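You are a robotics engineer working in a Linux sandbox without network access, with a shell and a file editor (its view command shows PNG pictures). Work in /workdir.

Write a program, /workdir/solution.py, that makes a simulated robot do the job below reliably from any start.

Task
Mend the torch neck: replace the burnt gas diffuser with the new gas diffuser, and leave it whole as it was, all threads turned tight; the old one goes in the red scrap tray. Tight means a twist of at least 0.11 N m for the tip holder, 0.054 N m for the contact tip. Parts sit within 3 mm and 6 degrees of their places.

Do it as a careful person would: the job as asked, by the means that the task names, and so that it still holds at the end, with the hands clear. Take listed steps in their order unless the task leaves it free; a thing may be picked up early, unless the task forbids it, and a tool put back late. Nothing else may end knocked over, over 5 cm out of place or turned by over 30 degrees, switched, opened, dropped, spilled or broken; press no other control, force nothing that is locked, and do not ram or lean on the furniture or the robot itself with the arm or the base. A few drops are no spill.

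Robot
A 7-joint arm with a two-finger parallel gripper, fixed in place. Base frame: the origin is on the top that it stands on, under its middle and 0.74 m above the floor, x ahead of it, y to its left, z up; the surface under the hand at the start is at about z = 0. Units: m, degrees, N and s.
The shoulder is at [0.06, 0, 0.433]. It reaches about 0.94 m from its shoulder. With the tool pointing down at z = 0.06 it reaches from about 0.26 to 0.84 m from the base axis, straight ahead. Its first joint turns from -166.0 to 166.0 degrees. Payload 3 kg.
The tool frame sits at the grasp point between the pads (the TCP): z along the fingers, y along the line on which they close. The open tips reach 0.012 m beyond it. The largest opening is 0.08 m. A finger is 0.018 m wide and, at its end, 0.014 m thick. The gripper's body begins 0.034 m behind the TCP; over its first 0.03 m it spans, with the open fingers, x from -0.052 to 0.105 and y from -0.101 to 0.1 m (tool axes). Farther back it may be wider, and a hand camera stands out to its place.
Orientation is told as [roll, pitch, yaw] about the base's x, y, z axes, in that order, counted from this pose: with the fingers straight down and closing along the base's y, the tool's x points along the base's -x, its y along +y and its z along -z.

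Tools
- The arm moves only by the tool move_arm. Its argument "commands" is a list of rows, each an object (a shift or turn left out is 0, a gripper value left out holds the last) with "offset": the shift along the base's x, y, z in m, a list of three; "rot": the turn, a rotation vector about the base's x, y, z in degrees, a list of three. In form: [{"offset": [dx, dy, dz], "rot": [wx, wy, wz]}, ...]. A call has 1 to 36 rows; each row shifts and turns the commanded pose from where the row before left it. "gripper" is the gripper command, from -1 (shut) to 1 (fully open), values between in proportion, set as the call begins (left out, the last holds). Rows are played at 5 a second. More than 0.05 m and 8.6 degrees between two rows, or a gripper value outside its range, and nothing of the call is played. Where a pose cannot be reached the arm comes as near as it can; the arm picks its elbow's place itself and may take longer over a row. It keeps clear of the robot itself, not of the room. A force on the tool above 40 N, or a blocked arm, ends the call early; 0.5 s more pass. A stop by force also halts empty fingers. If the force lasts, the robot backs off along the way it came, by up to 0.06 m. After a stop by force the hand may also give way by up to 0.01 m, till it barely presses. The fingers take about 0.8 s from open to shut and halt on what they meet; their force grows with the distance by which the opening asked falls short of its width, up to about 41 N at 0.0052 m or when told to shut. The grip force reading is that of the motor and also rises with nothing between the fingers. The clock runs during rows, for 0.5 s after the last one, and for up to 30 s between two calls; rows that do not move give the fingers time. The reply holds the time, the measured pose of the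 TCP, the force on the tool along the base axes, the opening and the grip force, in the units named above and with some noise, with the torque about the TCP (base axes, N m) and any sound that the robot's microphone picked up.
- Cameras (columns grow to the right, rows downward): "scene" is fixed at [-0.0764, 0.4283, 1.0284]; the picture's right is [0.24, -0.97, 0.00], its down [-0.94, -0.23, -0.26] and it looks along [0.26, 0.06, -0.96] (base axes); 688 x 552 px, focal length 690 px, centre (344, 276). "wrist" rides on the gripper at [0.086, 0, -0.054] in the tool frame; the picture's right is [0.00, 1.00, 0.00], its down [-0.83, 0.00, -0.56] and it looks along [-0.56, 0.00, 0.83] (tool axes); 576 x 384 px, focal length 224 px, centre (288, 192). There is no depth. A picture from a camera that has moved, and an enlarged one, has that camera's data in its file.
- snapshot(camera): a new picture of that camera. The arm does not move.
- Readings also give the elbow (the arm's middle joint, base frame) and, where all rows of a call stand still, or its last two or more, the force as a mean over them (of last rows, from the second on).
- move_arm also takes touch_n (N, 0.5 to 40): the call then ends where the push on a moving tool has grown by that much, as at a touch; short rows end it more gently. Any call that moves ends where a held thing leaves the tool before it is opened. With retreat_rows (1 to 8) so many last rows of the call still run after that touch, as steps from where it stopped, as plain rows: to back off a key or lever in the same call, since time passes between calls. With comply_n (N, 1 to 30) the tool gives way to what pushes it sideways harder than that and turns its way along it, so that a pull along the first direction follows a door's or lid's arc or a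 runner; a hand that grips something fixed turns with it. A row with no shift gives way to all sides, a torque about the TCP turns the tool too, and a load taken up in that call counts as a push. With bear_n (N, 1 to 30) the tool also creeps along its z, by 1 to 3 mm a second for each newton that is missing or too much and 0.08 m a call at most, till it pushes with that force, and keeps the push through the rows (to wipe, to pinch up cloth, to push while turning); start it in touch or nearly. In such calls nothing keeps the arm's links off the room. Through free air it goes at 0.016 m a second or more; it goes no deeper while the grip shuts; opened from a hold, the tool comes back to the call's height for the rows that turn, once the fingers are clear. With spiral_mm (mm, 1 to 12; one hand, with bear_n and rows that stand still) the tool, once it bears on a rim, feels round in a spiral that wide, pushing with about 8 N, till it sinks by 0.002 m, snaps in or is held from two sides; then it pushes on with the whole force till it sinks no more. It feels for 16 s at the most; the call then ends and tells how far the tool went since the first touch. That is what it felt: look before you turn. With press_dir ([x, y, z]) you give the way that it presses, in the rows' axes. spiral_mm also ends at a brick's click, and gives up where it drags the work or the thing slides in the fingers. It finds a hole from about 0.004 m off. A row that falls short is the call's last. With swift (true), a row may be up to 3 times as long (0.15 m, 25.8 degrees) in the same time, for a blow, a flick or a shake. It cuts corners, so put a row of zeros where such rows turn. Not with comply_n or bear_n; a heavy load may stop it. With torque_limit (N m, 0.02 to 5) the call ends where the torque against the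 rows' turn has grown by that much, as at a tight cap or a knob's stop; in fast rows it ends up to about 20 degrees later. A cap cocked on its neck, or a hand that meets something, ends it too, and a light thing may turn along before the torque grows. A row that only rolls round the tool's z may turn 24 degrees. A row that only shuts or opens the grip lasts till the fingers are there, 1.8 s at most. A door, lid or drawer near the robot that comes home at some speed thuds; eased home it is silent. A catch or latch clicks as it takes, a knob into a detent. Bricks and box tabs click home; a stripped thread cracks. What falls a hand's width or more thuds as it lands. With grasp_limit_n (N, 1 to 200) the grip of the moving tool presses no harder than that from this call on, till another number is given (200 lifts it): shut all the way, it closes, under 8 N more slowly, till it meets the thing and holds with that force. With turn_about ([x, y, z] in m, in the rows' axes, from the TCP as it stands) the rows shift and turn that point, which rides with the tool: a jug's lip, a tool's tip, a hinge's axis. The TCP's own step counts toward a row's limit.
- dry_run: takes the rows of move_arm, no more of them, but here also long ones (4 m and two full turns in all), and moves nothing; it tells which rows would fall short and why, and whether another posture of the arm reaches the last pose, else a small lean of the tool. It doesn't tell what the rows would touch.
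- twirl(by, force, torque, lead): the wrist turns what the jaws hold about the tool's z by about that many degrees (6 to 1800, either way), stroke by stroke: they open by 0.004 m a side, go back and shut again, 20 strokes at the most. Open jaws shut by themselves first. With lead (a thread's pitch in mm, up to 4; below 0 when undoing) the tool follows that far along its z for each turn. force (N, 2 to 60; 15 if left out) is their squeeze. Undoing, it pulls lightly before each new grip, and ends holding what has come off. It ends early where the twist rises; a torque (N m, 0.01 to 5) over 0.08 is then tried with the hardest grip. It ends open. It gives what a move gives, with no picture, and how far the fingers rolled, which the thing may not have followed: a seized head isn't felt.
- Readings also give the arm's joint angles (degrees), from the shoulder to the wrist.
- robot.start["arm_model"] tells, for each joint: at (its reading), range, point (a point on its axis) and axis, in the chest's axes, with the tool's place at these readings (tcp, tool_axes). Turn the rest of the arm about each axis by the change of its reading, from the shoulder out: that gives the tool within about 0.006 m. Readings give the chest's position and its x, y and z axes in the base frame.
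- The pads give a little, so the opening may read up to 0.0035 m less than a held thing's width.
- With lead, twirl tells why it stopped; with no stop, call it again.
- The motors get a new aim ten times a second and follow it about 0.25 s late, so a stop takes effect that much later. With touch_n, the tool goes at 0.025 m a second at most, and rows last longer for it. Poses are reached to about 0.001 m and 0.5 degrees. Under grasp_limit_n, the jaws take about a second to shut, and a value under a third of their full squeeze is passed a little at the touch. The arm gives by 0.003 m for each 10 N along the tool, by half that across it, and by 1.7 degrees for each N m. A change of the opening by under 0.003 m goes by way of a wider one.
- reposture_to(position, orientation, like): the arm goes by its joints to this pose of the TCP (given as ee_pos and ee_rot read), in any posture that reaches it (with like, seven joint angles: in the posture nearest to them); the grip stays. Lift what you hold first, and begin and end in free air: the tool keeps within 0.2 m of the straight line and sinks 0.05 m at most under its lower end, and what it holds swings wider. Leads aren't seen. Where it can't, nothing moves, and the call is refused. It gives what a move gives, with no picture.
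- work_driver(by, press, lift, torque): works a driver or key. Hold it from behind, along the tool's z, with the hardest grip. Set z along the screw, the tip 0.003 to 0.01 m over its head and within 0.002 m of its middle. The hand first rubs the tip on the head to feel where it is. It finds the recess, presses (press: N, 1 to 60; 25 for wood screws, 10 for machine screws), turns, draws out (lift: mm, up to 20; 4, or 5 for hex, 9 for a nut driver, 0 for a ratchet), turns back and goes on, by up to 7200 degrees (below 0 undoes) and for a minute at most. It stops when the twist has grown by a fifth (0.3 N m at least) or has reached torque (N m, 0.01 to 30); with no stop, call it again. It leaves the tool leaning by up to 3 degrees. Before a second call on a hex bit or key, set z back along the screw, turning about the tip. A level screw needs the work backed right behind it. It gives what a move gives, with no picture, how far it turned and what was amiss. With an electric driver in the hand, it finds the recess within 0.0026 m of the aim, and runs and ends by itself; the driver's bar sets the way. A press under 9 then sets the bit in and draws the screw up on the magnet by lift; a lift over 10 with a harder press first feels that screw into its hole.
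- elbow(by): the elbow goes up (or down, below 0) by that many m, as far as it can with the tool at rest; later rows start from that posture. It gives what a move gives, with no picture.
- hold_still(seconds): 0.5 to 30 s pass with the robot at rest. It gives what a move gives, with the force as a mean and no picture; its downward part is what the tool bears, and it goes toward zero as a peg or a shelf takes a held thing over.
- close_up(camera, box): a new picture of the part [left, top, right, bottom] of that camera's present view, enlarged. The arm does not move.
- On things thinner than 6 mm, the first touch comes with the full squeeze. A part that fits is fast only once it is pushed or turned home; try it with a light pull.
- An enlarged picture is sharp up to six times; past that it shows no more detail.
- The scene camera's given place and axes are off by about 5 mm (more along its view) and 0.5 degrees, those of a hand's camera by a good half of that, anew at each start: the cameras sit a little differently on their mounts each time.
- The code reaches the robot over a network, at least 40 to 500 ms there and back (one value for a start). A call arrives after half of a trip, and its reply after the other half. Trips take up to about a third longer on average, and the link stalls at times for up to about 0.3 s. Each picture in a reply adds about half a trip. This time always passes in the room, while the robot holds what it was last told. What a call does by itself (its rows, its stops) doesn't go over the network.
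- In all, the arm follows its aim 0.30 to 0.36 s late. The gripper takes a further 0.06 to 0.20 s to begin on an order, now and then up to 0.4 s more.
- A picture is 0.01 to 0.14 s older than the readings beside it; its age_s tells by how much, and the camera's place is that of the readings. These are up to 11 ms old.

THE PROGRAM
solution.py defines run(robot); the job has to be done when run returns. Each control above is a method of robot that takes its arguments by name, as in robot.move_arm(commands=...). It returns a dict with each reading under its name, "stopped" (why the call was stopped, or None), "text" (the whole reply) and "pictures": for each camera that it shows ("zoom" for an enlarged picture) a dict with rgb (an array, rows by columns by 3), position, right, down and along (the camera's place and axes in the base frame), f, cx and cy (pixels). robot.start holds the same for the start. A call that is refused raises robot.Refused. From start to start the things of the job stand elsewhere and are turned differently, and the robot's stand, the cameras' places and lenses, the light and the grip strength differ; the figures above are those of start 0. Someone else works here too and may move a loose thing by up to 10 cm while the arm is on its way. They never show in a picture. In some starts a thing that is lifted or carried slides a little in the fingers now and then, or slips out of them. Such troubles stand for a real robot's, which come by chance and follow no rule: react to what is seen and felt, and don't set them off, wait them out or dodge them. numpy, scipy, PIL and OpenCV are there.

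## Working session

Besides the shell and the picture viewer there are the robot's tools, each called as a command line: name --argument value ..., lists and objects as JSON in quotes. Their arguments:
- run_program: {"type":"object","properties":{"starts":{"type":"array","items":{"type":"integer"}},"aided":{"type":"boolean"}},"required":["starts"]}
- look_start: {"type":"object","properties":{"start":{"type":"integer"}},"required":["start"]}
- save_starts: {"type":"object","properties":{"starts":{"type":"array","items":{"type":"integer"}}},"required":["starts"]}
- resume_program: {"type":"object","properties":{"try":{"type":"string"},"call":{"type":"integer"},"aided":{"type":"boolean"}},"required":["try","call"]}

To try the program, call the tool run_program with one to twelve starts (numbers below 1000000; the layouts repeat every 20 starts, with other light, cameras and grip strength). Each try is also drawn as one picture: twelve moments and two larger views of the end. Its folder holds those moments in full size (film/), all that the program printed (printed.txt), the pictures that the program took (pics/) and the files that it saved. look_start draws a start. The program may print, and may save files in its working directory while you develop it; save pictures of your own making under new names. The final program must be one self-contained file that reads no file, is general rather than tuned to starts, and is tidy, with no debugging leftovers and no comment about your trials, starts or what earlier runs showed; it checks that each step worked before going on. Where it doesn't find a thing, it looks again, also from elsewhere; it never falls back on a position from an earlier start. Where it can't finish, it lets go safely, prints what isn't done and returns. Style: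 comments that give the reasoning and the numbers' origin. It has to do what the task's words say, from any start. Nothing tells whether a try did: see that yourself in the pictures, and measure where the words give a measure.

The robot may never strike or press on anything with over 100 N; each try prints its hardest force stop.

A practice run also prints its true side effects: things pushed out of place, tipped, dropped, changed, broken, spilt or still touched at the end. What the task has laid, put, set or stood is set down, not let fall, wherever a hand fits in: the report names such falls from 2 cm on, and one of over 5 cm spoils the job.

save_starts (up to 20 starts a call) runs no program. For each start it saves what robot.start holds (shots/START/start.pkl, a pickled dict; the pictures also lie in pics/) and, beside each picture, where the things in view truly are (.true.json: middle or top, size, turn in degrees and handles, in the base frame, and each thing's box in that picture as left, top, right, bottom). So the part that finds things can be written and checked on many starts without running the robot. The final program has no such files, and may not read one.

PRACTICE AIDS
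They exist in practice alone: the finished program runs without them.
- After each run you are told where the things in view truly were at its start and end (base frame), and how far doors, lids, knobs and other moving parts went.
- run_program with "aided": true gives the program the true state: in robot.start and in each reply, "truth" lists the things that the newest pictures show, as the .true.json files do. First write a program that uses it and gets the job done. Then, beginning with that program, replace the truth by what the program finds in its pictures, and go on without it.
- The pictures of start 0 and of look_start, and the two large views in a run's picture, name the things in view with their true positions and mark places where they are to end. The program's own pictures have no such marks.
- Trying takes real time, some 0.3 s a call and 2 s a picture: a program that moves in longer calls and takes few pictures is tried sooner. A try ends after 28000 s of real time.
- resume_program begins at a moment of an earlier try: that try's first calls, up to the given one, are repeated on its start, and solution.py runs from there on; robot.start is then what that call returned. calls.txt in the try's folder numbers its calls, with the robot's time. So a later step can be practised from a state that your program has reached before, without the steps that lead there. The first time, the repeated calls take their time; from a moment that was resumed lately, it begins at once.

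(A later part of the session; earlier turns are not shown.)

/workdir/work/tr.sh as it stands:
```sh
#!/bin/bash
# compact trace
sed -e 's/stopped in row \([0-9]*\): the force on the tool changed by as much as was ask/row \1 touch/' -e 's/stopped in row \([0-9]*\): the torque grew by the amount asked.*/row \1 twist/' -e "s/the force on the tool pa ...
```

run_program --starts '[2,3,7,9,12,17]' --aided true

```text
start 2: the program ran to its end; ended at 466 s after 240 calls; force stops 0; side effects: none; picture: runs/035_start2/film.png
truly, at the start (base frame, m): new gas diffuser middle [0.817, 0.187, 0.022], turned -7.0 degrees; gas nozzle middle [0.55, 0.19, 0.133], turned 0.0 degrees; red scrap tray top [0.38, 0.278, 0.004], turned 39.0 degrees
truly, at the end (base frame, m): new gas diffuser middle [0.383, 0.323, 0.013], turned -67.0 degrees; spatter ring middle [0.55, 0.19, 0.121], turned 0.0 degrees; tip holder middle [0.55, 0.19, 0.138], turned 0.0 degrees; contact tip middle [0.55, 0.19, 0.161], turned 0.0 degrees; gas nozzle middle [0.55, 0.028, 0.049], turned -111.0 degrees; burnt gas diffuser middle [0.55, 0.19, 0.108], turned 0.0 degrees; red scrap tray top [0.38, 0.278, 0.004], turned 39.0 degrees; leaflet middle [0.558, 0.493, 0.133], turned 1.0 degrees; scrap tray middle [0.38, 0.278, 0.015], turned 39.0 degrees
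Trying again: it slipped out of the fingers.
nozzle True ([0.551, 0.028, 0.049], 0)
nozzle True ([0.55, 0.028, 0.049], 0)
Trying again: there is no way to grip the new diffuser.
Trying again: there is no way to grip the new diffuser.
Trying again: there is no way to grip the new diffuser.
Trying again: there is no way to grip the new diffuser.
new diffuser False ([0.383, 0.323, 0.013], 90)

start 3: the program ran to its end; ended at 3473 s after 1065 calls; force stops 0; side effects: none; picture: runs/035_start3/film.png
truly, at the start (base frame, m): new gas diffuser middle [0.26, 0.357, 0.008], turned -111.0 degrees; contact tip middle [0.19, 0.45, 0.161], turned -90.0 degrees; gas nozzle middle [0.19, 0.45, 0.133], turned -90.0 degrees; red scrap tray top [0.249, 0.681, 0.004], turned -55.0 degrees
truly, at the end (base frame, m): new gas diffuser middle [0.26, 0.357, 0.008], turned -111.0 degrees; spatter ring middle [0.19, 0.45, 0.121], turned -90.0 degrees; tip holder middle [0.19, 0.45, 0.138], turned -90.0 degrees; contact tip middle [0.19, 0.45, 0.161], turned -90.0 degrees; gas nozzle middle [-0.143, 0.209, 0.013], turned -161.0 degrees; red scrap tray top [0.249, 0.681, 0.004], turned -55.0 degrees; leaflet middle [0.572, 0.421, 0.133], turned -94.0 degrees; scrap tray middle [0.249, 0.681, 0.015], turned -55.0 degrees
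Trying again: it slipped out of the fingers.
Trying again: it slipped out of the fingers.
nozzle True ([0.028, 0.449, 0.049], 0)
Trying again: the nozzle is not where it was.
Trying again: the nozzle is not where it was.
nozzle False ([-0.143, 0.209, 0.013], 90)

start 7: the program ran to its end; ended at 4884 s after 1311 calls; force stops 0; side effects: torch nozzle on the floor; picture: runs/035_start7/film.png
truly, at the start (base frame, m): new gas diffuser middle [0.311, 0.308, 0.008], turned -133.0 degrees; contact tip middle [0.24, 0.5, 0.161], turned -90.0 degrees; gas nozzle middle [0.24, 0.5, 0.133], turned -90.0 degrees; red scrap tray top [0.198, 0.765, 0.004], turned -73.0 degrees; leaflet middle [0.459, 0.561, 0.133], turned -96.0 degrees
truly, at the end (base frame, m): new gas diffuser middle [0.311, 0.308, 0.008], turned -133.0 degrees; spatter ring middle [0.24, 0.5, 0.121], turned -90.0 degrees; tip holder middle [0.24, 0.5, 0.138], turned -90.0 degrees; contact tip middle [0.24, 0.5, 0.161], turned -90.0 degrees; burnt gas diffuser middle [0.24, 0.5, 0.108], turned -90.0 degrees; red scrap tray top [0.198, 0.765, 0.004], turned -73.0 degrees; leaflet middle [0.459, 0.561, 0.133], turned -96.0 degrees; scrap tray middle [0.198, 0.765, 0.015], turned -73.0 degrees
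Trying again: there is no way to grip the nozzle.
Trying again: there is no way to grip the nozzle.
Trying again: there is no way to grip the nozzle.
Trying again: the nozzle is not where it was.
Trying again: the nozzle is not where it was.
Trying again: there is no way to grip the nozzle.
nozzle False ([-0.258, 0.166, -0.726], 90)

start 9: the program ran to its end; ended at 821 s after 421 calls; force stops 1, the hardest at 40 N; side effects: none; picture: runs/035_start9/film.png
truly, at the start (base frame, m): new gas diffuser middle [0.103, -0.236, 0.008], turned -95.0 degrees; contact tip middle [0.5, -0.24, 0.161], turned 180.0 degrees; gas nozzle middle [0.5, -0.24, 0.133], turned 180.0 degrees; red scrap tray top [0.755, -0.219, 0.004], turned -170.0 degrees
truly, at the end (base frame, m): new gas diffuser middle [0.525, -0.402, 0.01], turned -38.0 degrees; spatter ring middle [0.5, -0.24, 0.121], turned 180.0 degrees; tip holder middle [0.5, -0.24, 0.138], turned 180.0 degrees; contact tip middle [0.5, -0.24, 0.161], turned -180.0 degrees; gas nozzle middle [0.504, -0.082, 0.049], turned 156.0 degrees; burnt gas diffuser middle [0.5, -0.24, 0.108], turned 180.0 degrees; red scrap tray top [0.755, -0.219, 0.004], turned -170.0 degrees; leaflet middle [0.606, -0.537, 0.133], turned 165.0 degrees; scrap tray middle [0.755, -0.219, 0.015], turned -170.0 degrees
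Trying again: stopped in row 12: the arm was blocked (forearm on something outside); the commanded pose is now the measured one.
nozzle True ([0.491, -0.08, 0.049], 0)
Trying again: it slipped out of the fingers.
Trying again: there is no way to grip the nozzle.
Trying again: the arm fell short.
Trying again: the arm fell short.
Trying again: the arm fell short.
Trying again: the arm fell short.
nozzle True ([0.504, -0.082, 0.049], 0)
Trying again: the force on the hand was too high.
Trying again: the arm fell short.
Trying again: there is no way to grip the new diffuser.
Trying again: there is no way to grip the new diffuser.
Trying again: there is no way to grip the new diffuser.
Trying again: there is no way to grip the new diffuser.
new diffuser False ([0.525, -0.402, 0.01], 90)

start 12: the program ran to its end; ended at 2333 s after 608 calls; force stops 0; side effects: torch nozzle on the floor; picture: runs/035_start12/film.png
truly, at the start (base frame, m): new gas diffuser middle [0.316, 0.31, 0.008], turned 99.0 degrees; contact tip middle [0.24, 0.45, 0.161], turned -90.0 degrees; gas nozzle middle [0.24, 0.45, 0.133], turned -90.0 degrees; red scrap tray top [0.174, 0.666, 0.004], turned -96.0 degrees; leaflet middle [0.508, 0.494, 0.133], turned -110.0 degrees
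truly, at the end (base frame, m): new gas diffuser middle [0.316, 0.31, 0.008], turned 99.0 degrees; spatter ring middle [0.24, 0.45, 0.121], turned -90.0 degrees; tip holder middle [0.24, 0.45, 0.138], turned -90.0 degrees; contact tip middle [0.24, 0.45, 0.161], turned -90.0 degrees; burnt gas diffuser middle [0.24, 0.45, 0.108], turned -90.0 degrees; red scrap tray top [0.2, 0.669, 0.004], turned -93.0 degrees; scrap tray middle [0.2, 0.669, 0.015], turned -93.0 degrees; leaflet middle [0.508, 0.494, 0.133], turned -110.0 degrees
nozzle True ([0.078, 0.455, 0.049], 0)
Trying again: the nozzle is not where it was.
Trying again: the nozzle is not where it was.
Trying again: the nozzle is not where it was.
Trying again: the nozzle is not where it was.
nozzle False ([-0.471, 0.515, -0.726], 90)

start 17: the program ran to its end; ended at 850 s after 345 calls; force stops 0; side effects: torch tip is still touched; picture: runs/035_start17/film.png
truly, at the start (base frame, m): new gas diffuser middle [0.26, 0.272, 0.022], turned -49.0 degrees; contact tip middle [0.24, 0.4, 0.161], turned -90.0 degrees; gas nozzle middle [0.24, 0.4, 0.133], turned -90.0 degrees; red scrap tray top [0.286, 0.679, 0.004], turned -51.0 degrees
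truly, at the end (base frame, m): new gas diffuser middle [0.401, 0.4, 0.008], turned 177.0 degrees; spatter ring middle [0.24, 0.4, 0.121], turned -90.0 degrees; tip holder middle [0.156, 0.375, 0.218], turned 167.0 degrees; contact tip middle [0.153, 0.352, 0.216], turned 167.0 degrees; gas nozzle middle [0.082, 0.401, 0.049], turned 39.0 degrees; burnt gas diffuser middle [0.24, 0.4, 0.108], turned -90.0 degrees; red scrap tray top [0.286, 0.679, 0.004], turned -51.0 degrees; scrap tray middle [0.286, 0.679, 0.015], turned -51.0 degrees
nozzle True ([0.399, 0.347, 0.049], 0)
Trying again: the nozzle is not where it was.
Trying again: the nozzle is not where it was.
Trying again: the nozzle is not where it was.
Trying again: the nozzle is not where it was.
nozzle True ([0.082, 0.401, 0.049], 0)
Trying again: the new diffuser is not where it was.
new diffuser True ([0.401, 0.4, 0.008], 0)
Trying again: the arm fell short.
Trying again: the arm fell short.
Trying again: the arm fell short.
Trying again: the arm fell short.
tip holder False ([0.156, 0.375, 0.218], 97)
```

```bash
cd /workdir; for s in 9 17; do echo == $s; work/tr.sh runs/035_start$s | grep -v "^     hold" | cut -c1-250; done
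```

```text
== 9
[0 t=0.0 pic0] find_torch
[12 t=19.1 pic4] calibrate
     camera [-0.4904  0.101   0.2065] [ 0.4994 -0.2404 -0.838 ] ['red', 'tan', 'teal', 'white'] [0.5, -0.24, 0.133]
[24 t=49.8 pic10] search:new diffuser
     seen new diffuser True [ 0.1048 -0.2326  0.    ]  err [1.8 3.4 0. ] S23 L40 S25 L28 S21 L39 S25 L58 tw53 b225? S27 L52 tw55 b254?? S29 L65 tw54 b233? S66 tw57 b210 L44 
[34 t=55.8 pic18] take_from_torch:nozzle
     grip [0.4998, -0.2402, 0.1546] [-0.2, 0.2, 104.7]
    ! 42 {} 79.3 [0.5002, -0.2404, 0.1663] [0.0, 0.0, 104.7] F [-0.6, -0.1, -2.2] Tz 0.01 w 0.026  pop []
   SLID nozzle [-2.4  0.3 -0. ] tilt 25 w 0.026 87.1
   SLID nozzle [-75.    1.1  58.5] tilt 90 w 0.0501 88.6
   FORCED DROP nozzle leaflet [ 0.7176 -0.4475  0.    ]
RESULT drop nozzle OK 39
[48 t=94.5 pic18] search:nozzle
     seen nozzle True [ 0.713  -0.4354  0.0133] [-0.4978  0.8673  0.    ] err [-0.2  2.6 -0.7] S25 L40 S12 L86 tw43 b145 ([0.689, -0.396, 0.014], 90)
[53 t=98.0 pic21] take_from_bench:nozzle
    ! 56 {} 120.8 [0.6669, -0.3555, 0.085] [-0.4, 40.0, 119.1] F [-0.2, -0.3, 1.2] Tz 0.01 w 0.0381 stopped in row 12: the arm was blocked (forearm on something outside);  []
   TROUBLE in take_from_bench stopped in row 12: the arm was blocked (forearm on something outside); the commanded pose is now the measured one []
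[58 t=124.1 pic21] take_from_bench:nozzle
     seen nozzle True [ 0.7125 -0.4384  0.0133] [-0.4948  0.869   0.    ] err [-0.5 -0.2 -0.7] S15 L69 tw29 b127 ([0.689, -0.396, 0.014], 90)
     grip [0.6787, -0.3791, 0.0154] [-0.1, -10.1, -60.2]
[69 t=152.3 pic23] park:nozzle
   SLID nozzle [-2.2  0.2  1.9] tilt 7 w 0.0257 158.4
    ! 73 {'touch_n': 3} 164.9 [0.5006, -0.0797, 0.0717] [-1.2, 79.9, -1.5] F [0.0, -0.1, 0.3] Tz 0.02 w 0.0257 row 24 touch  []
     seen nozzle True [ 0.4909 -0.0804  0.    ]  err [-0.1 -0.4 -0.5] S70 tw19 b70 L23 
RESULT recover nozzle OK 74
[77 t=168.8 pic26] take_from_bench:nozzle
     seen nozzle True [ 0.4903 -0.0799  0.    ]  err [-0.7  0.1 -0.5] S69 tw26 b84 L30 
     grip [0.4896, -0.0801, 0.0691] [0.1, -0.1, -1.4]
   SLID nozzle [-215.3    3.4   77.3] tilt 90 w 0.0 197.4
    ! 90 {} 197.4 [0.3314, -0.1979, 0.1328] [0.0, 5.7, 36.2] F [0.4, 0.7, 0.2] Tz -0.06 w 0.0 stopped in row 10: the held thing left the tool; the commanded pose is  []
[93 t=204.7 pic28] search:nozzle
     seen nozzle True [ 0.4615 -0.1063  0.0133] [0.755  0.6557 0.    ] err [ 3.2 -0.5 -0.7] S21 L90 tw52 b237 ([0.495, -0.074, 0.014], 90)
[97 t=207.7 pic30] take_from_bench:nozzle
     seen nozzle True [ 0.459  -0.1053  0.0133] [0.7567 0.6537 0.    ] err [ 0.7  0.4 -0.7] S15 L70 tw40 b198 ([0.495, -0.074, 0.014], 90)
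     grip [0.5115, -0.0597, 0.0169] [-0.4, 39.8, 40.5]
   SLID nozzle [ -34.8 -127.4   78.9] tilt 90 w 0.0499 238.9
   FORCED DROP nozzle torch [ 0.5441 -0.2918  0.    ]
RESULT drop nozzle OK 76
[113 t=244.9 pic32] search:nozzle
     seen nozzle True [ 0.5708 -0.4066  0.0133] [ 0.9439 -0.3304  0.    ] err [ 0.6 -4.6 -0.7] S20 L42 S23 L37 S26 L35 S21 L27 S15 L82 tw37 b141 ([0.616, -0.418, 0.014], 90)
[121 t=248.3 pic38] shove:nozzle
[122 t=281.8 pic38] search:nozzle
    ! 123 dry_run {}    ['would fall short: row 4, 5 (row 4: joint 1 at its end (1 is at the shoulder); short by 0.019 m and 3.0 degrees; another posture of the arm reaches the last pose)']
    ! 124 dry_run {}    ['would fall short: row 4, 5 (row 4: joint 1 at its end (1 is at the shoulder); short by 0.023 m and 0.0 degrees; another posture of the arm reaches the last pose)']
     seen nozzle True [ 0.5711 -0.4066  0.0191] [ 0.952  -0.3004 -0.0594] err [ 1.3 -3.2  2.2] S23 L63 tw32 b184 ([0.616, -0.418, 0.014], 90)
[128 t=285.2 pic40] shove:nozzle
    ! 130 dry_run {}    ['would fall short: row 3, 4, 5, 6, 7, 8, 9, 10, 11, 12, 13, 14, 15, 16, 17, 18, 19, 20, 21, 24, 25 (row 3: joint 1 at its end (1 is at the shoulder); short by 0.006 m and 3.0 degrees; another posture of th
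    ! 131 dry_run {}    ['would fall short: row 10, 13, 14 (row 10: joint 1, 2 at its end (1 is at the shoulder); short by 0.034 m and 5.0 degrees; another posture of the arm reaches the last pose)']
    ! 132 {} 293.9 [0.61, -0.3836, 0.418] [-0.3, 33.8, 29.6] F [-0.4, -0.3, -0.6] Tz 0.0 w 0.0003   ['out of reach, approached as far as the arm can: row 3 (row 3: joint 1 at its end (1 is at the shoulder); short by 0.023 m and 0.
   TROUBLE in shove the arm fell short []
[133 t=295.0 pic40] shove:nozzle
    ! 135 dry_run {}    ['would fall short: row 3, 4, 5, 6, 7, 8, 9, 10, 11, 12, 13, 14, 15, 16, 17, 18, 19, 20, 21, 24 (row 3: joint 1 at its end (1 is at the shoulder); short by 0.018 m and 7.0 degrees; another posture of the ar
    ! 136 dry_run {}    ['would fall short: row 11, 14, 15 (row 11: joint 1, 2 at its end (1 is at the shoulder); short by 0.031 m and 3.0 degrees; another posture of the arm reaches the last pose)']
    ! 137 {} 299.3 [0.6099, -0.3837, 0.4246] [-0.3, 33.8, 29.6] F [0.2, 0.3, -0.7] Tz -0.02 w 0.0003   ['out of reach, approached as far as the arm can: row 1 (row 1: joint 1 at its end (1 is at the shoulder); short by 0.015 m and
   TROUBLE in shove the arm fell short []
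[138 t=300.4 pic40] shove:nozzle
    ! 140 dry_run {}    ['would fall short: row 3, 4, 5, 6, 7, 8, 9, 10, 11, 12, 13, 14, 15, 16, 17, 18, 19, 20, 21, 24 (row 3: joint 1 at its end (1 is at the shoulder); short by 0.018 m and 7.0 degrees; another posture of the ar
    ! 141 dry_run {}    ['would fall short: row 12, 15, 16 (row 12: joint 1, 2 at its end (1 is at the shoulder); short by 0.034 m and 4.0 degrees; another posture of the arm reaches the last pose)']
    ! 142 {} 303.9 [0.6115, -0.3822, 0.4308] [-0.3, 33.8, 30.1] F [-0.3, -0.1, 0.7] Tz -0.02 w 0.0003   ['out of reach, approached as far as the arm can: row 1 (row 1: joint 1 at its end (1 is at the shoulder); short by 0.01 m and
   TROUBLE in shove the arm fell short []
[143 t=304.9 pic40] shove:nozzle
    ! 145 dry_run {}    ['would fall short: row 3, 4, 5, 6, 7, 8, 9, 10, 11, 12, 13, 14, 15, 16, 17, 18, 19, 20, 21, 24 (row 3: joint 1 at its end (1 is at the shoulder); short by 0.019 m and 7.0 degrees; another posture of the ar
    ! 146 dry_run {}    ['would fall short: row 12, 15, 16 (row 12: joint 1, 2 at its end (1 is at the shoulder); short by 0.033 m and 4.0 degrees; another posture of the arm reaches the last pose)']
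    ! 147 {} 308.9 [0.6118, -0.3807, 0.4368] [-0.3, 33.8, 30.1] F [0.2, 0.4, 1.3] Tz 0.04 w 0.0003   ['out of reach, approached as far as the arm can: row 1 (row 1: joint 1 at its end (1 is at the shoulder); short by 0.004 m and 0
   TROUBLE in shove the arm fell short []
[148 t=309.9 pic40] shove:nozzle
    ! 150 dry_run {}    ['would fall short: row 3, 4, 5, 6, 7, 8, 9, 10, 11, 12, 13, 14, 15, 16, 17, 18, 19, 20, 21, 24 (row 3: joint 1 at its end (1 is at the shoulder); short by 0.019 m and 7.0 degrees; another posture of the ar
    ! 151 dry_run {}    ['would fall short: row 12, 15, 16 (row 12: joint 1, 2 at its end (1 is at the shoulder); short by 0.034 m and 4.0 degrees; another posture of the arm reaches the last pose)']
[159 t=334.5 pic40] search:nozzle
     seen nozzle True [ 0.5376 -0.4009  0.0214] [ 0.9829 -0.1641 -0.0838] err [-2.8 -5.8  4.4] S19 L51 tw37 b78 S24 L44 S20 L61 tw45 b160 ([0.588, -0.403, 0.013], 90)
[165 t=338.3 pic44] shove:nozzle
   MOVED gas nozzle [0.588, -0.403, 0.013] [0.537, -0.381, 0.013] 90 365.7
[172 t=369.0 pic44] search:nozzle
     seen nozzle True [ 0.4857 -0.3794  0.0133] [ 0.9954 -0.0959  0.    ] err [-2.  -4.   0.3] S24 L48 tw36 b77 S26 L38 S18 L45 S13 L33 S17 L34 S13 L90 tw45 b221 ([0.536, -0.38, 0.013], 90)
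[181 t=372.9 pic51] shove:nozzle
   MOVED gas nozzle [0.536, -0.38, 0.013] [0.48, -0.36, 0.013] 90 419.0
[188 t=422.3 pic51] search:nozzle
     seen nozzle True [ 0.4295 -0.3637  0.0133] [ 1.     -0.0052 -0.    ] err [-1.  -4.   0.3] S24 L43 S23 L32 S12 L90 tw45 b221 ([0.479, -0.36, 0.013], 90)
[194 t=426.1 pic55] shove:nozzle
   MOVED gas nozzle [0.479, -0.36, 0.013] [0.49, -0.36, 0.013] 90 464.5
    ! 199 {'touch_n': 8} 464.5 [0.4208, -0.3498, 0.0154] [0.1, -9.7, -90.7] F [1.2, -0.1, 0.5] Tz -0.02 w 0.0 row 5 touche  []
[201 t=467.8 pic55] search:nozzle
     seen nozzle True [ 0.4397 -0.3617  0.0133] [ 0.9999 -0.0162 -0.    ] err [-1.8 -2.5  0.3] S24 L45 tw28 b123? S20 L43 S29 L32 S20 L27 S27 L30 S13 L89 tw45 b198 ([0.49, -0.36, 0.013], 90)
[210 t=471.7 pic62] shove:nozzle
   MOVED gas nozzle [0.49, -0.36, 0.013] [0.464, -0.355, 0.013] 90 515.8
[217 t=519.2 pic62] search:nozzle
     seen nozzle True [ 0.4132 -0.3578  0.0133] [ 0.9998 -0.0188 -0.    ] err [-1.3 -3.8  0.3] S22 L43 S14 L86 tw44 b208 ([0.463, -0.355, 0.013], 90)
[222 t=523.0 pic65] take_from_bench:nozzle
     seen nozzle True [ 0.4146 -0.3558  0.0133] [0.9999 0.015  0.    ] err [ 0.1 -0.1  0.3] S15 L67 tw27 b143 ([0.463, -0.355, 0.013], 90)
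     grip [0.4256, -0.3558, 0.0171] [0.0, -19.9, -28.9]
     inhand nozzle [-5.9  0.5  3. ] tilt 90 w 0.0256 550.8
[233 t=550.8 pic67] park:nozzle
    ! 238 {'touch_n': 3} 568.9 [0.537, -0.0853, 0.0171] [0.0, -20.0, 171.2] F [0.0, -0.7, -1.1] Tz -0.03 w 0.0256 row 25 touch  []
     seen nozzle True [ 0.5402 -0.0857  0.0133] [-0.9884  0.152   0.    ] err [-0.7  0.7  0.3] S7 L74 tw43 b153 ([0.493, -0.079, 0.013], 90)
[242 t=572.5 pic70] take_from_bench:nozzle
    ! 244 dry_run {}    ['would fall short: row 10, 14 (row 10: joint 5 at its end (1 is at the shoulder); short by 0.005 m and 3.0 degrees; no clear posture reaches the last pose from here; it does with the tool turned by [11.0, 
    ! 245 dry_run {}    ['would fall short: row 11, 13, 15 (row 11: joint 5 at its end (1 is at the shoulder); short by 0.01 m and 7.0 degrees; no clear posture reaches the last pose from here; it does with the tool turned by [10.
     seen nozzle True [ 0.5396 -0.0858  0.0133] [-0.9881  0.1541  0.    ] err [-1.3  0.6  0.3] S12 L83 tw44 b214 ([0.493, -0.079, 0.013], 90)
     grip [0.4722, -0.0763, 0.017] [0.1, 29.8, 171.3]
[255 t=595.6 pic72] park:nozzle
    ! 259 {'touch_n': 3} 606.9 [0.5024, -0.0816, 0.0709] [0.2, -55.3, 170.7] F [-0.4, -0.1, 0.0] Tz 0.02 w 0.0259 row 24 touch  []
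     seen nozzle False [ 0.5044 -0.0821  0.0028]  err None S44 L10 ([0.504, -0.082, 0.049], 0)
[263 t=610.0 pic75] search:nozzle
     seen nozzle True [ 0.5027 -0.0809  0.    ]  err [-1.3  1.1 -0.5] S92 tw43 b234 L26 
RESULT recover nozzle OK 372
[267 t=616.8 pic77] take_from_bench:new diffuser
     seen new diffuser True [ 0.1026 -0.236   0.    ]  err [-0.4 -0.   0. ] S84 tw56 b169 L56 tw57 b129 
     grip [0.1023, -0.2354, 0.021] [15.0, 0.1, 5.1]
    ! 278 {} 643.5 [0.1029, -0.2365, 0.024] [15.1, 0.0, 5.1] F [1.6, 1.4, 4.4] Tz 0.0 w 0.0174 stopped in row 2: FORCE40
   TROUBLE in take_from_bench the force on the hand was too high []
   SLID new diffuser [ 92.4 -94.4 114.5] tilt 90 w 0.0505 653.5
   FORCED DROP new diffuser torch [ 0.5818 -0.2553  0.    ]
RESULT drop new diffuser OK 43
[284 t=659.5 pic79] search:new diffuser
     seen new diffuser False [ 0.5829 -0.2582  0.0781] [0.2898 0.1754 0.9409] err None 0.41 0.43 ([0.525, -0.402, 0.01], 90)
    ! 293 dry_run {}    ['would fall short: row 7 (row 7: joint 1 at its end (1 is at the shoulder); short by 0.025 m and 5.0 degrees; another posture of the arm reaches the last pose)']
    ! 294 dry_run {}    ['would fall short: row 7 (row 7: joint 1 at its end (1 is at the shoulder); short by 0.02 m and 4.0 degrees; another posture of the arm reaches the last pose)']
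    ! 295 dry_run {}    ['would fall short: row 7 (row 7: joint 1 at its end (1 is at the shoulder); short by 0.025 m and 5.0 degrees; another posture of the arm reaches the last pose)']
    ! 296 dry_run {}    ['would fall short: row 7 (row 7: joint 1 at its end (1 is at the shoulder); short by 0.013 m and 3.0 degrees; another posture of the arm reaches the last pose)']
    ! 297 dry_run {}    ['would fall short: row 8 (row 8: joint 1 at its end (1 is at the shoulder); short by 0.006 m and 2.0 degrees; another posture of the arm reaches the last pose)']
    ! 298 dry_run {}    ['would fall short: row 8 (row 8: joint 1 at its end (1 is at the shoulder); short by 0.02 m and 5.0 degrees; another posture of the arm reaches the last pose)']
    ! 299 dry_run {}    ['would fall short: row 7 (row 7: joint 1 at its end (1 is at the shoulder); short by 0.007 m and 2.0 degrees; another posture of the arm reaches the last pose)']
    ! 300 dry_run {}    ['would fall short: row 7 (row 7: joint 1 at its end (1 is at the shoulder); short by 0.012 m and 2.0 degrees; another posture of the arm reaches the last pose)']
    ! 320 dry_run {}    ['would fall short: row 3 (row 3: joint 1 at its end (1 is at the shoulder); short by 0.002 m and 8.0 degrees; another posture of the arm reaches the last pose)']
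    ! 321 dry_run {}    ['would fall short: row 3 (row 3: joint 1 at its end (1 is at the shoulder); short by 0.0 m and 8.0 degrees; another posture of the arm reaches the last pose)']
    ! 322 dry_run {}    ['would fall short: row 3 (row 3: joint 1 at its end (1 is at the shoulder); short by 0.002 m and 8.0 degrees; another posture of the arm reaches the last pose)']
    ! 323 dry_run {}    ['would fall short: row 3 (row 3: joint 1 at its end (1 is at the shoulder); short by 0.003 m and 8.0 degrees; another posture of the arm reaches the last pose)']
    ! 324 dry_run {}    ['would fall short: row 3 (row 3: joint 1 at its end (1 is at the shoulder); short by 0.0 m and 8.0 degrees; another posture of the arm reaches the last pose)']
    ! 325 dry_run {}    ['would fall short: row 3 (row 3: joint 1 at its end (1 is at the shoulder); short by 0.002 m and 8.0 degrees; another posture of the arm reaches the last pose)']
    ! 326 dry_run {}    ['would fall short: row 3 (row 3: joint 1 at its end (1 is at the shoulder); short by 0.002 m and 8.0 degrees; another posture of the arm reaches the last pose)']
    ! 327 dry_run {}    ['would fall short: row 3 (row 3: joint 1 at its end (1 is at the shoulder); short by 0.001 m and 8.0 degrees; another posture of the arm reaches the last pose)']
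    ! 328 dry_run {}    ['would fall short: row 3 (row 3: joint 1 at its end (1 is at the shoulder); short by 0.003 m and 8.0 degrees; another posture of the arm reaches the last pose)']
    ! 329 dry_run {}    ['would fall short: row 3 (row 3: joint 1 at its end (1 is at the shoulder); short by 0.0 m and 8.0 degrees; another posture of the arm reaches the last pose)']
    ! 331 {} 699.1 [0.5622, -0.2852, 0.3457] [-0.2, 33.7, -59.9] F [-0.4, -0.4, 0.3] Tz 0.0 w 0.0307   ['out of reach, approached as far as the arm can: row 3 (row 3: joint 1 at its end (1 is at the shoulder); short by 0.001 m and
   TROUBLE in search the arm fell short ['S31', 'L33', 'S23', 'L42', 'S17', 'L36', 'S23', 'L60', 'tw53', 'b226?', 'S23', 'L55', 'tw70', 'b259??', 'S21', 'L67', 'tw58', 'b229?', 'S24', 'L41', 'S23', 'L41', 'S23', 'L41', 'S31', 'L32
[332 t=700.1 pic100] search:new diffuser
     seen new diffuser False [ 0.5829 -0.2582  0.0781] [0.2898 0.1754 0.9409] err None 0.44 0.44 ([0.525, -0.402, 0.01], 90)
< truncated lines 140-154 >
...t=789.8 pic151] shove:new diffuser
[407 t=797.0 pic151] search:new diffuser
     seen new diffuser True [ 0.5189 -0.406   0.0094] [0.6161 0.7877 0.    ] err [-1.1  2.3 -0.6] S36 L89 tw58 b213? ([0.525, -0.402, 0.01], 90)
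[411 t=799.9 pic153] shove:new diffuser
[412 t=807.3 pic153] search:new diffuser
     seen new diffuser True [ 0.5282 -0.3938  0.0094] [-0.6176 -0.7865  0.    ] err [-1.7  1.9 -0.6] S38 L90 tw55 b207? ([0.525, -0.402, 0.01], 90)
[416 t=809.6 pic155] shove:new diffuser
[417 t=817.0 pic155] search:new diffuser
     seen new diffuser True [ 0.5201 -0.4057  0.0094] [0.6208 0.784  0.    ] err [ 0.   2.5 -0.6] S34 L89 tw56 b213? ([0.525, -0.402, 0.01], 90)
[421 t=820.0 pic157] shove:new diffuser
RESULT recover new diffuser FAIL there is no way to grip the new diffuser 160
== 17
[0 t=0.0 pic0] find_torch
[12 t=19.4 pic4] calibrate
     camera [-2.7889  4.6785  5.7438] [ 0.2393  0.3999 90.1913] ['red', 'tan', 'teal', 'white'] [0.24, 0.4, 0.133]
[24 t=50.3 pic10] search:new diffuser
     seen new diffuser True [0.2575 0.2741 0.014 ]  err [-2.5  2.1  0. ] S26 L43 S21 L26 S21 L40 S76 tw54 b247 L44 
[31 t=57.0 pic15] take_from_torch:nozzle
     grip [0.2402, 0.4, 0.1538] [0.1, 0.2, -165.2]
    ! 39 {} 77.6 [0.2401, 0.4001, 0.165] [0.1, 0.2, -165.2] F [0.6, -1.5, -2.2] Tz -0.01 w 0.0258  pop []
   SLID nozzle [-3.1 -0.4  1.1] tilt 26 w 0.0258 88.6
   SLID nozzle [-78.   -0.8  57.1] tilt 90 w 0.0499 90.1
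   FORCED DROP nozzle torch [0.2966 0.3718 0.    ]
RESULT drop nozzle OK 39
[45 t=96.2 pic15] search:nozzle
     seen nozzle True [0.3108 0.3787 0.0133] [0.8711 0.4912 0.    ] err [ 1.1 -0.5 -0.7] S34 L44 S16 L48 tw45 b148 S25 L41 S33 L49 tw19 b157? S16 L28 S11 L84 tw37 b157 ([0.352, 0.403, 0.014], 90)
[54 t=99.7 pic22] take_from_bench:nozzle
     seen nozzle True [0.3096 0.38   0.0133] [0.8701 0.4929 0.    ] err [-0.2  0.9 -0.7] S24 L77 tw50 b207 ([0.352, 0.403, 0.014], 90)
     grip [0.3677, 0.415, 0.0158] [0.4, 40.0, 29.2]
[65 t=152.8 pic24] park:nozzle
    ! 66 dry_run {}    ['would fall short: row 20, 23, 25, 26, 28 (row 20: joint 2, 7 at its end (1 is at the shoulder); short by 0.007 m and 2.0 degrees; no clear posture reaches the last pose from here; it does with the tool tur
    ! 67 dry_run {}    ["would fall short: row 20, 22, 23, 24, 25, 26, 27, 28 (row 20: the arm would meet the robot's body; short by 0.024 m and 7.0 degrees; another posture of the arm reaches the last pose)"]
    ! 68 dry_run {}    ["would fall short: row 20, 22, 23, 24, 25, 26, 27, 28 (row 20: the arm would meet the robot's body; short by 0.026 m and 7.0 degrees; another posture of the arm reaches the last pose)"]
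    ! 69 dry_run {}    ["would fall short: row 20, 21, 23, 24, 25, 26, 27, 28, 29 (row 20: the arm would meet the robot's body; short by 0.013 m and 4.0 degrees; another posture of the arm reaches the last pose)"]
    ! 70 dry_run {}    ['would fall short: row 18, 19, 20 (row 18: joint 2, 5 at its end (1 is at the shoulder); short by 0.02 m and 1.0 degrees; no clear posture reaches the last pose from here; it does with the tool turned by [-
    ! 74 {'touch_n': 3} 168.3 [0.3968, 0.3396, 0.0695] [0.7, -49.8, 69.1] F [-0.2, 0.2, 0.1] Tz 0.0 w 0.0262 row 24 touch  []
     seen nozzle True [0.3984 0.3474 0.    ]  err [-0.6  0.4 -0.5] S50 tw11 b84 L21 
RESULT recover nozzle OK 75
[78 t=171.6 pic27] take_from_bench:nozzle
     seen nozzle True [0.3982 0.347  0.    ]  err [-0.8  0.  -0.5] S66 tw23 b85 L30 
     grip [0.398, 0.3471, 0.0688] [0.2, -0.2, 69.0]
   MOVED new gas diffuser [0.26, 0.272, 0.022] [0.274, 0.273, 0.022] 0 203.6
   SLID nozzle [-67.5  -0.4  43.6] tilt 77 w 0.05 203.6
   FORCED DROP nozzle pedestal [0.1534 0.2724 0.    ]
RESULT drop nozzle OK 38
[94 t=209.7 pic29] search:nozzle
     seen nozzle True [0.1696 0.2691 0.0133] [ 0.9703 -0.0001  0.2418] err [ 0.7 -1.9 -5. ] S24 L75 tw44 b162? S23 L46 tw14 b124? S17 L75 tw42 b146? S24 L71 tw42 b161? S24 L59 tw33 b135? S18 L75 tw40 b158? S25 L57 tw37 b139? S4 L3
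[128 t=286.8 pic59] take_from_bench:nozzle
   MOVED gas nozzle [0.216, 0.271, 0.03] [0.13, 0.306, 0.014] 90 369.7
     seen nozzle True [0.1763 0.3019 0.0133] [ 0.1437 -0.9868  0.075 ] err [ 53.3 -51.9   2.9] S4 L40 tw13 b169 ([0.13, 0.306, 0.014], 90)
   TROUBLE in take_from_bench the nozzle is not where it was []
[135 t=377.1 pic61] take_from_bench:nozzle
     seen nozzle True [0.2226 0.2693 0.0338] [-0.967   0.1422 -0.2113] err [ 45.7 -29.8   9.5] S8 L38 tw26 b117 ([0.13, 0.306, 0.014], 90)
   TROUBLE in take_from_bench the nozzle is not where it was []
[142 t=393.8 pic63] take_from_bench:nozzle
     seen nozzle False [0.2226 0.2693 0.0338] [-0.967   0.1422 -0.2113] err None S10 L44 ([0.13, 0.306, 0.014], 90)
   TROUBLE in take_from_bench the nozzle is not where it was []
[149 t=421.3 pic65] search:nozzle
     seen nozzle True [0.082  0.3213 0.0133] [ 0.9622 -0.2722  0.    ] err [-1.3  2.1 -0.7] S19 L41 S19 L49 tw33 b114 S18 L42 S21 L38 S17 L48 tw61 b224? S19 L79 tw43 b157 ([0.13, 0.306, 0.014], 90)
[158 t=424.9 pic72] shove:nozzle
    ! 163 {'touch_n': 8} 470.2 [0.116, 0.3008, 0.0153] [0.2, -20.1, -105.9] F [0.0, 1.3, 0.4] Tz -0.01 w 0.0002 row 7 touche  []
[165 t=473.9 pic72] search:nozzle
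     seen nozzle True [0.0809 0.3415 0.0133] [ 0.9585 -0.2852  0.    ] err [-1.6  1.6  0.3] S10 L76 tw35 b138 ([0.129, 0.326, 0.013], 90)
[169 t=478.9 pic74] take_from_bench:nozzle
     seen nozzle False [0.0809 0.3415 0.0133] [ 0.9585 -0.2852  0.    ] err None S14 L47 tw22 b251? ([0.129, 0.326, 0.013], 90)
   TROUBLE in take_from_bench the nozzle is not where it was []
[176 t=505.8 pic76] search:nozzle
     seen nozzle True [0.0808 0.3412 0.0133] [ 0.9595 -0.2816  0.    ] err [-1.7  1.5  0.3] S10 L77 tw34 b156 ([0.129, 0.326, 0.013], 90)
[180 t=510.2 pic78] take_from_bench:nozzle
     seen nozzle True [0.083  0.3392 0.0133] [ 0.9594 -0.2821  0.    ] err [ 0.5 -0.5  0.3] S15 L75 tw44 b159 ([0.129, 0.326, 0.013], 90)
     grip [0.1489, 0.3206, 0.0156] [-0.1, 30.2, 13.4]
[191 t=551.3 pic80] park:nozzle
    ! 192 dry_run {}    ["would fall short: row 11, 12, 13, 14 (row 11: the arm would meet the robot's body; short by 0.005 m and 4.0 degrees; another posture of the arm reaches the last pose)"]
    ! 193 dry_run {}    ["would fall short: row 11, 12, 13, 14 (row 11: the arm would meet the robot's body; short by 0.011 m and 8.0 degrees; another posture of the arm reaches the last pose)"]
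    ! 198 {'touch_n': 3} 569.7 [0.0805, 0.4002, 0.0708] [0.3, -54.8, -126.6] F [-0.5, -0.6, 0.5] Tz 0.03 w 0.0256 row 24 touch  []
     seen nozzle False [0.0832 0.4035 0.0016]  err None S45 L10 ([0.082, 0.401, 0.049], 0)
[202 t=572.9 pic83] search:nozzle
     seen nozzle True [0.0797 0.4022 0.    ]  err [-2.3  1.2 -0.5] S93 tw32 b252 L26 
RESULT recover nozzle OK 371
[206 t=580.3 pic85] take_from_bench:new diffuser
     seen new diffuser True [0.2731 0.2728 0.014 ]  err [-0.9 -0.2  0. ] S76 tw52 b234 L42 
   TROUBLE in take_from_bench the new diffuser is not where it was []
[213 t=598.9 pic87] take_from_bench:new diffuser
     seen new diffuser True [0.273  0.2727 0.014 ]  err [-1.  -0.3  0. ] S78 tw54 b185 L51 tw56 b167?? 
     grip [0.2737, 0.2725, 0.0272] [-0.3, -0.1, 165.1]
   SLID new diffuser [ 0.7  0.6 60.2] tilt 0 w 0.0503 629.4
   FORCED DROP new diffuser leaflet [0.4932 0.3725 0.    ]
RESULT drop new diffuser OK 55
[229 t=635.5 pic89] search:new diffuser
     seen new diffuser True [0.493  0.3721 0.    ]  err [1.  0.1 0. ] S84 tw60 b240 L43 
[233 t=639.2 pic91] take_from_bench:new diffuser
     seen new diffuser True [0.4911 0.3721 0.    ]  err [-0.9  0.1  0. ] S70 tw43 b238 L49 tw39 b228 
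     grip [0.4909, 0.3724, 0.0156] [0.1, -10.0, 10.2]
[244 t=667.5 pic93] park:new diffuser
    ! 248 {'touch_n': 3} 677.3 [0.3994, 0.4001, 0.0156] [0.1, -10.0, 9.9] F [-0.1, 0.3, 0.8] Tz 0.01 w 0.0175 row 26 touch  []
     seen new diffuser True [0.3996 0.4001 0.    ]  err [-1.4  0.1  0. ] S72 tw46 b242 L50 tw39 b232 
RESULT recover new diffuser OK 45
[252 t=680.4 pic96] take_from_torch:tip holder
[258 t=695.6 pic96] unscrew:tip holder
   FORCED DROP tip holder torch [0.1853 0.405  0.    ]
RESULT drop tip holder OK 118
[302 t=798.8 pic96] search:tip holder
   MOVED tip holder [0.24, 0.4, 0.138] [0.163, 0.38, 0.009] 95 803.6
     seen tip holder True [0.166  0.3916 0.0086] [-0.4363 -0.8998  0.    ] err [-2.7 -0.1 -0.4] S39 L34 S34 L73 tw60 b148 ([0.163, 0.38, 0.009], 95)
[307 t=803.6 pic99] take_from_bench:tip holder
    ! 309 dry_run {}    ['would fall short: row 10, 12, 13, 14, 15 (row 10: joint 1, 5 at its end (1 is at the shoulder); short by 0.014 m and 1.0 degrees; no clear posture reaches the last pose from here; it does with the tool tu
    ! 310 dry_run {}    ['would fall short: row 14, 15, 16 (row 14: joint 1, 5 at its end (1 is at the shoulder); short by 0.011 m and 0.0 degrees; another posture of the arm reaches the last pose)']
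    ! 311 dry_run {}    ['would fall short: row 10, 12, 13, 14, 15 (row 10: joint 5 at its end (1 is at the shoulder); short by 0.031 m and 1.0 degrees; no clear posture reaches the last pose from here; it does with the tool turne
     seen tip holder True [0.1666 0.3925 0.0086] [-0.4013 -0.9159  0.    ] err [-1.6  0.6 -0.4] S37 L65 tw58 b111 ([0.163, 0.38, 0.009], 95)
     grip [0.1495, 0.353, 0.0182] [-0.1, -5.1, 81.3]
[321 t=836.4 pic101] park:tip holder
    ! 322 dry_run {}    ['would fall short: row 5, 6, 7, 8, 9, 10, 11, 12, 13, 14, 15, 16 (row 5: joint 6, 7 at its end (1 is at the shoulder); short by 0.004 m and 2.0 degrees; another posture of the arm reaches the last pose)']
    ! 323 dry_run {}    ['would fall short: row 6, 7, 8, 9, 10, 11, 12, 13, 14, 15 (row 6: joint 6, 7 at its end (1 is at the shoulder); short by 0.018 m and 8.0 degrees; another posture of the arm reaches the last pose)']
    ! 324 dry_run {}    ['would fall short: row 5, 6, 7, 8, 9, 10, 11, 12, 13 (row 5: joint 6, 7 at its end (1 is at the shoulder); short by 0.022 m and 7.0 degrees; another posture of the arm reaches the last pose)']
    ! 325 dry_run {}    ['would fall short: row 6, 7, 8, 9, 10, 11, 12, 13, 14, 15, 16, 17, 18, 20, 23 (row 6: joint 6, 7 at its end (1 is at the shoulder); short by 0.008 m and 6.0 degrees; another posture of the arm reaches the 
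    ! 326 dry_run {}    ['would fall short: row 6, 7, 8, 9, 10, 11, 12, 13, 14, 15, 16, 17, 19, 23, 24, 25, 28, 30 (row 6: joint 6, 7 at its end (1 is at the shoulder); short by 0.006 m and 5.0 degrees; another posture of the arm 
    ! 327 dry_run {}    ['would fall short: row 6, 7, 8, 9, 10, 11, 12, 13, 14, 15, 16, 17, 18, 19, 21, 23 (row 6: joint 6, 7 at its end (1 is at the shoulder); short by 0.01 m and 5.0 degrees; another posture of the arm reaches t
    ! 328 dry_run {}    ['would fall short: row 6, 7, 8, 9, 10, 11, 12, 13, 14, 15, 16, 17, 18, 20, 23, 24, 25, 29 (row 6: joint 6, 7 at its end (1 is at the shoulder); short by 0.006 m and 4.0 degrees; another posture of the arm 
    ! 329 dry_run {}    ['would fall short: row 5, 6, 7, 8, 9, 10, 11, 12, 13, 14 (row 5: joint 6, 7 at its end (1 is at the shoulder); short by 0.006 m and 3.0 degrees; another posture of the arm reaches the last pose)']
    ! 330 dry_run {}    ['would fall short: row 5, 6, 7, 8, 9, 10, 11, 12, 13 (row 5: joint 6, 7 at its end (1 is at the shoulder); short by 0.013 m and 4.0 degrees; another posture of the arm reaches the last pose)']
    ! 331 dry_run {}    ['would fall short: row 5, 6, 7, 8, 9, 10, 11, 12, 13, 14, 15, 16, 17, 18, 19, 20 (row 5: joint 6, 7 at its end (1 is at the shoulder); short by 0.006 m and 3.0 degrees; another posture of the arm reaches t
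    ! 332 dry_run {}    ['would fall short: row 5, 6, 7, 8, 9, 10, 11, 12, 13, 14, 15, 16, 17, 19 (row 5: joint 6, 7 at its end (1 is at the shoulder); short by 0.006 m and 3.0 degrees; another posture of the arm reaches the last 
    ! 333 dry_run {}    ['would fall short: row 6, 7, 8, 9, 10, 11, 12, 13, 14, 15, 16, 17, 18, 19, 21, 23 (row 6: joint 6, 7 at its end (1 is at the shoulder); short by 0.007 m and 4.0 degrees; another posture of the arm reaches 
    ! 334 dry_run {}    ['would fall short: row 6, 7, 8, 9, 10, 11, 12, 13, 14, 15, 17, 22 (row 6: joint 6, 7 at its end (1 is at the shoulder); short by 0.015 m and 8.0 degrees; another posture of the arm reaches the last pose)']
    ! 335 dry_run {}    ['would fall short: row 5, 6, 7, 8, 9, 10, 11, 12, 13, 14, 15, 16, 17 (row 5: joint 6, 7 at its end (1 is at the shoulder); short by 0.011 m and 4.0 degrees; another posture of the arm reaches the last pose
    ! 336 dry_run {}    ['would fall short: row 6, 7, 8, 9, 10, 11, 12, 13, 14, 15, 16, 17, 18, 21, 23, 24, 25, 30 (row 6: joint 6, 7 at its end (1 is at the shoulder); short by 0.007 m and 4.0 degrees; another posture of the arm 
    ! 337 dry_run {}    ['would fall short: row 6, 7, 8, 9, 10, 11, 12, 13 (row 6: joint 6, 7 at its end (1 is at the shoulder); short by 0.009 m and 4.0 degrees; another posture of the arm reaches the last pose)']
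    ! 338 dry_run {}    ['would fall short: row 5, 6, 7, 8, 9, 10, 11, 12, 13, 14, 15, 16, 17, 18, 19 (row 5: joint 6, 7 at its end (1 is at the shoulder); short by 0.009 m and 3.0 degrees; another posture of the arm reaches the l
    ! 339 dry_run {}    ['would fall short: row 6, 7, 8, 9, 10, 11, 12, 13, 14, 15, 16, 17, 18, 20 (row 6: joint 6, 7 at its end (1 is at the shoulder); short by 0.017 m and 8.0 degrees; another posture of the arm reaches the last
    ! 340 dry_run {}    ['would fall short: row 6, 7, 8, 9, 10, 11, 12, 13, 14, 15, 16, 18, 21, 22, 23 (row 6: joint 6, 7 at its end (1 is at the shoulder); short by 0.012 m and 6.0 degrees; another posture of the arm reaches the 
    ! 341 {} 845.7 [0.1516, 0.3479, 0.2125] [-0.1, -5.5, 81.2] F [0.0, 0.2, -0.9] Tz 0.01 w 0.0106   ['out of reach, approached as far as the arm can: row 5 (row 5: joint 6, 7 at its end (1 is at the shoulder); short by 0.039 m an
   TROUBLE in park the arm fell short []
    ! 342 {} 846.8 [0.1517, 0.3465, 0.2156] [-0.4, -5.9, 81.7] F [-0.4, -0.8, -0.4] Tz -0.02 w 0.0106   ['out of reach, approached as far as the arm can: row 1 (row 1: joint 6, 7 at its end (1 is at the shoulder); short by 0.006 m
    ! 343 {} 848.0 [0.1517, 0.3464, 0.2199] [0.1, -6.1, 81.7] F [-0.5, 0.6, -0.5] Tz -0.03 w 0.0106   ['out of reach, approached as far as the arm can: row 1 (row 1: joint 6, 7 at its end (1 is at the shoulder); short by 0.006 m a
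    ! 344 {} 849.1 [0.1524, 0.3455, 0.2226] [-0.2, -6.5, 81.7] F [-0.9, 0.3, -0.9] Tz 0.01 w 0.0106   ['out of reach, approached as far as the arm can: row 1 (row 1: joint 6, 7 at its end (1 is at the shoulder); short by 0.006 m a
    ! 345 {} 850.3 [0.1518, 0.3449, 0.2265] [-0.2, -6.5, 81.7] F [0.6, -0.6, -1.5] Tz 0.03 w 0.0106   ['out of reach, approached as far as the arm can: row 1 (row 1: joint 6, 7 at its end (1 is at the shoulder); short by 0.006 m a
RESULT recover tip holder FAIL the arm fell short 52
```

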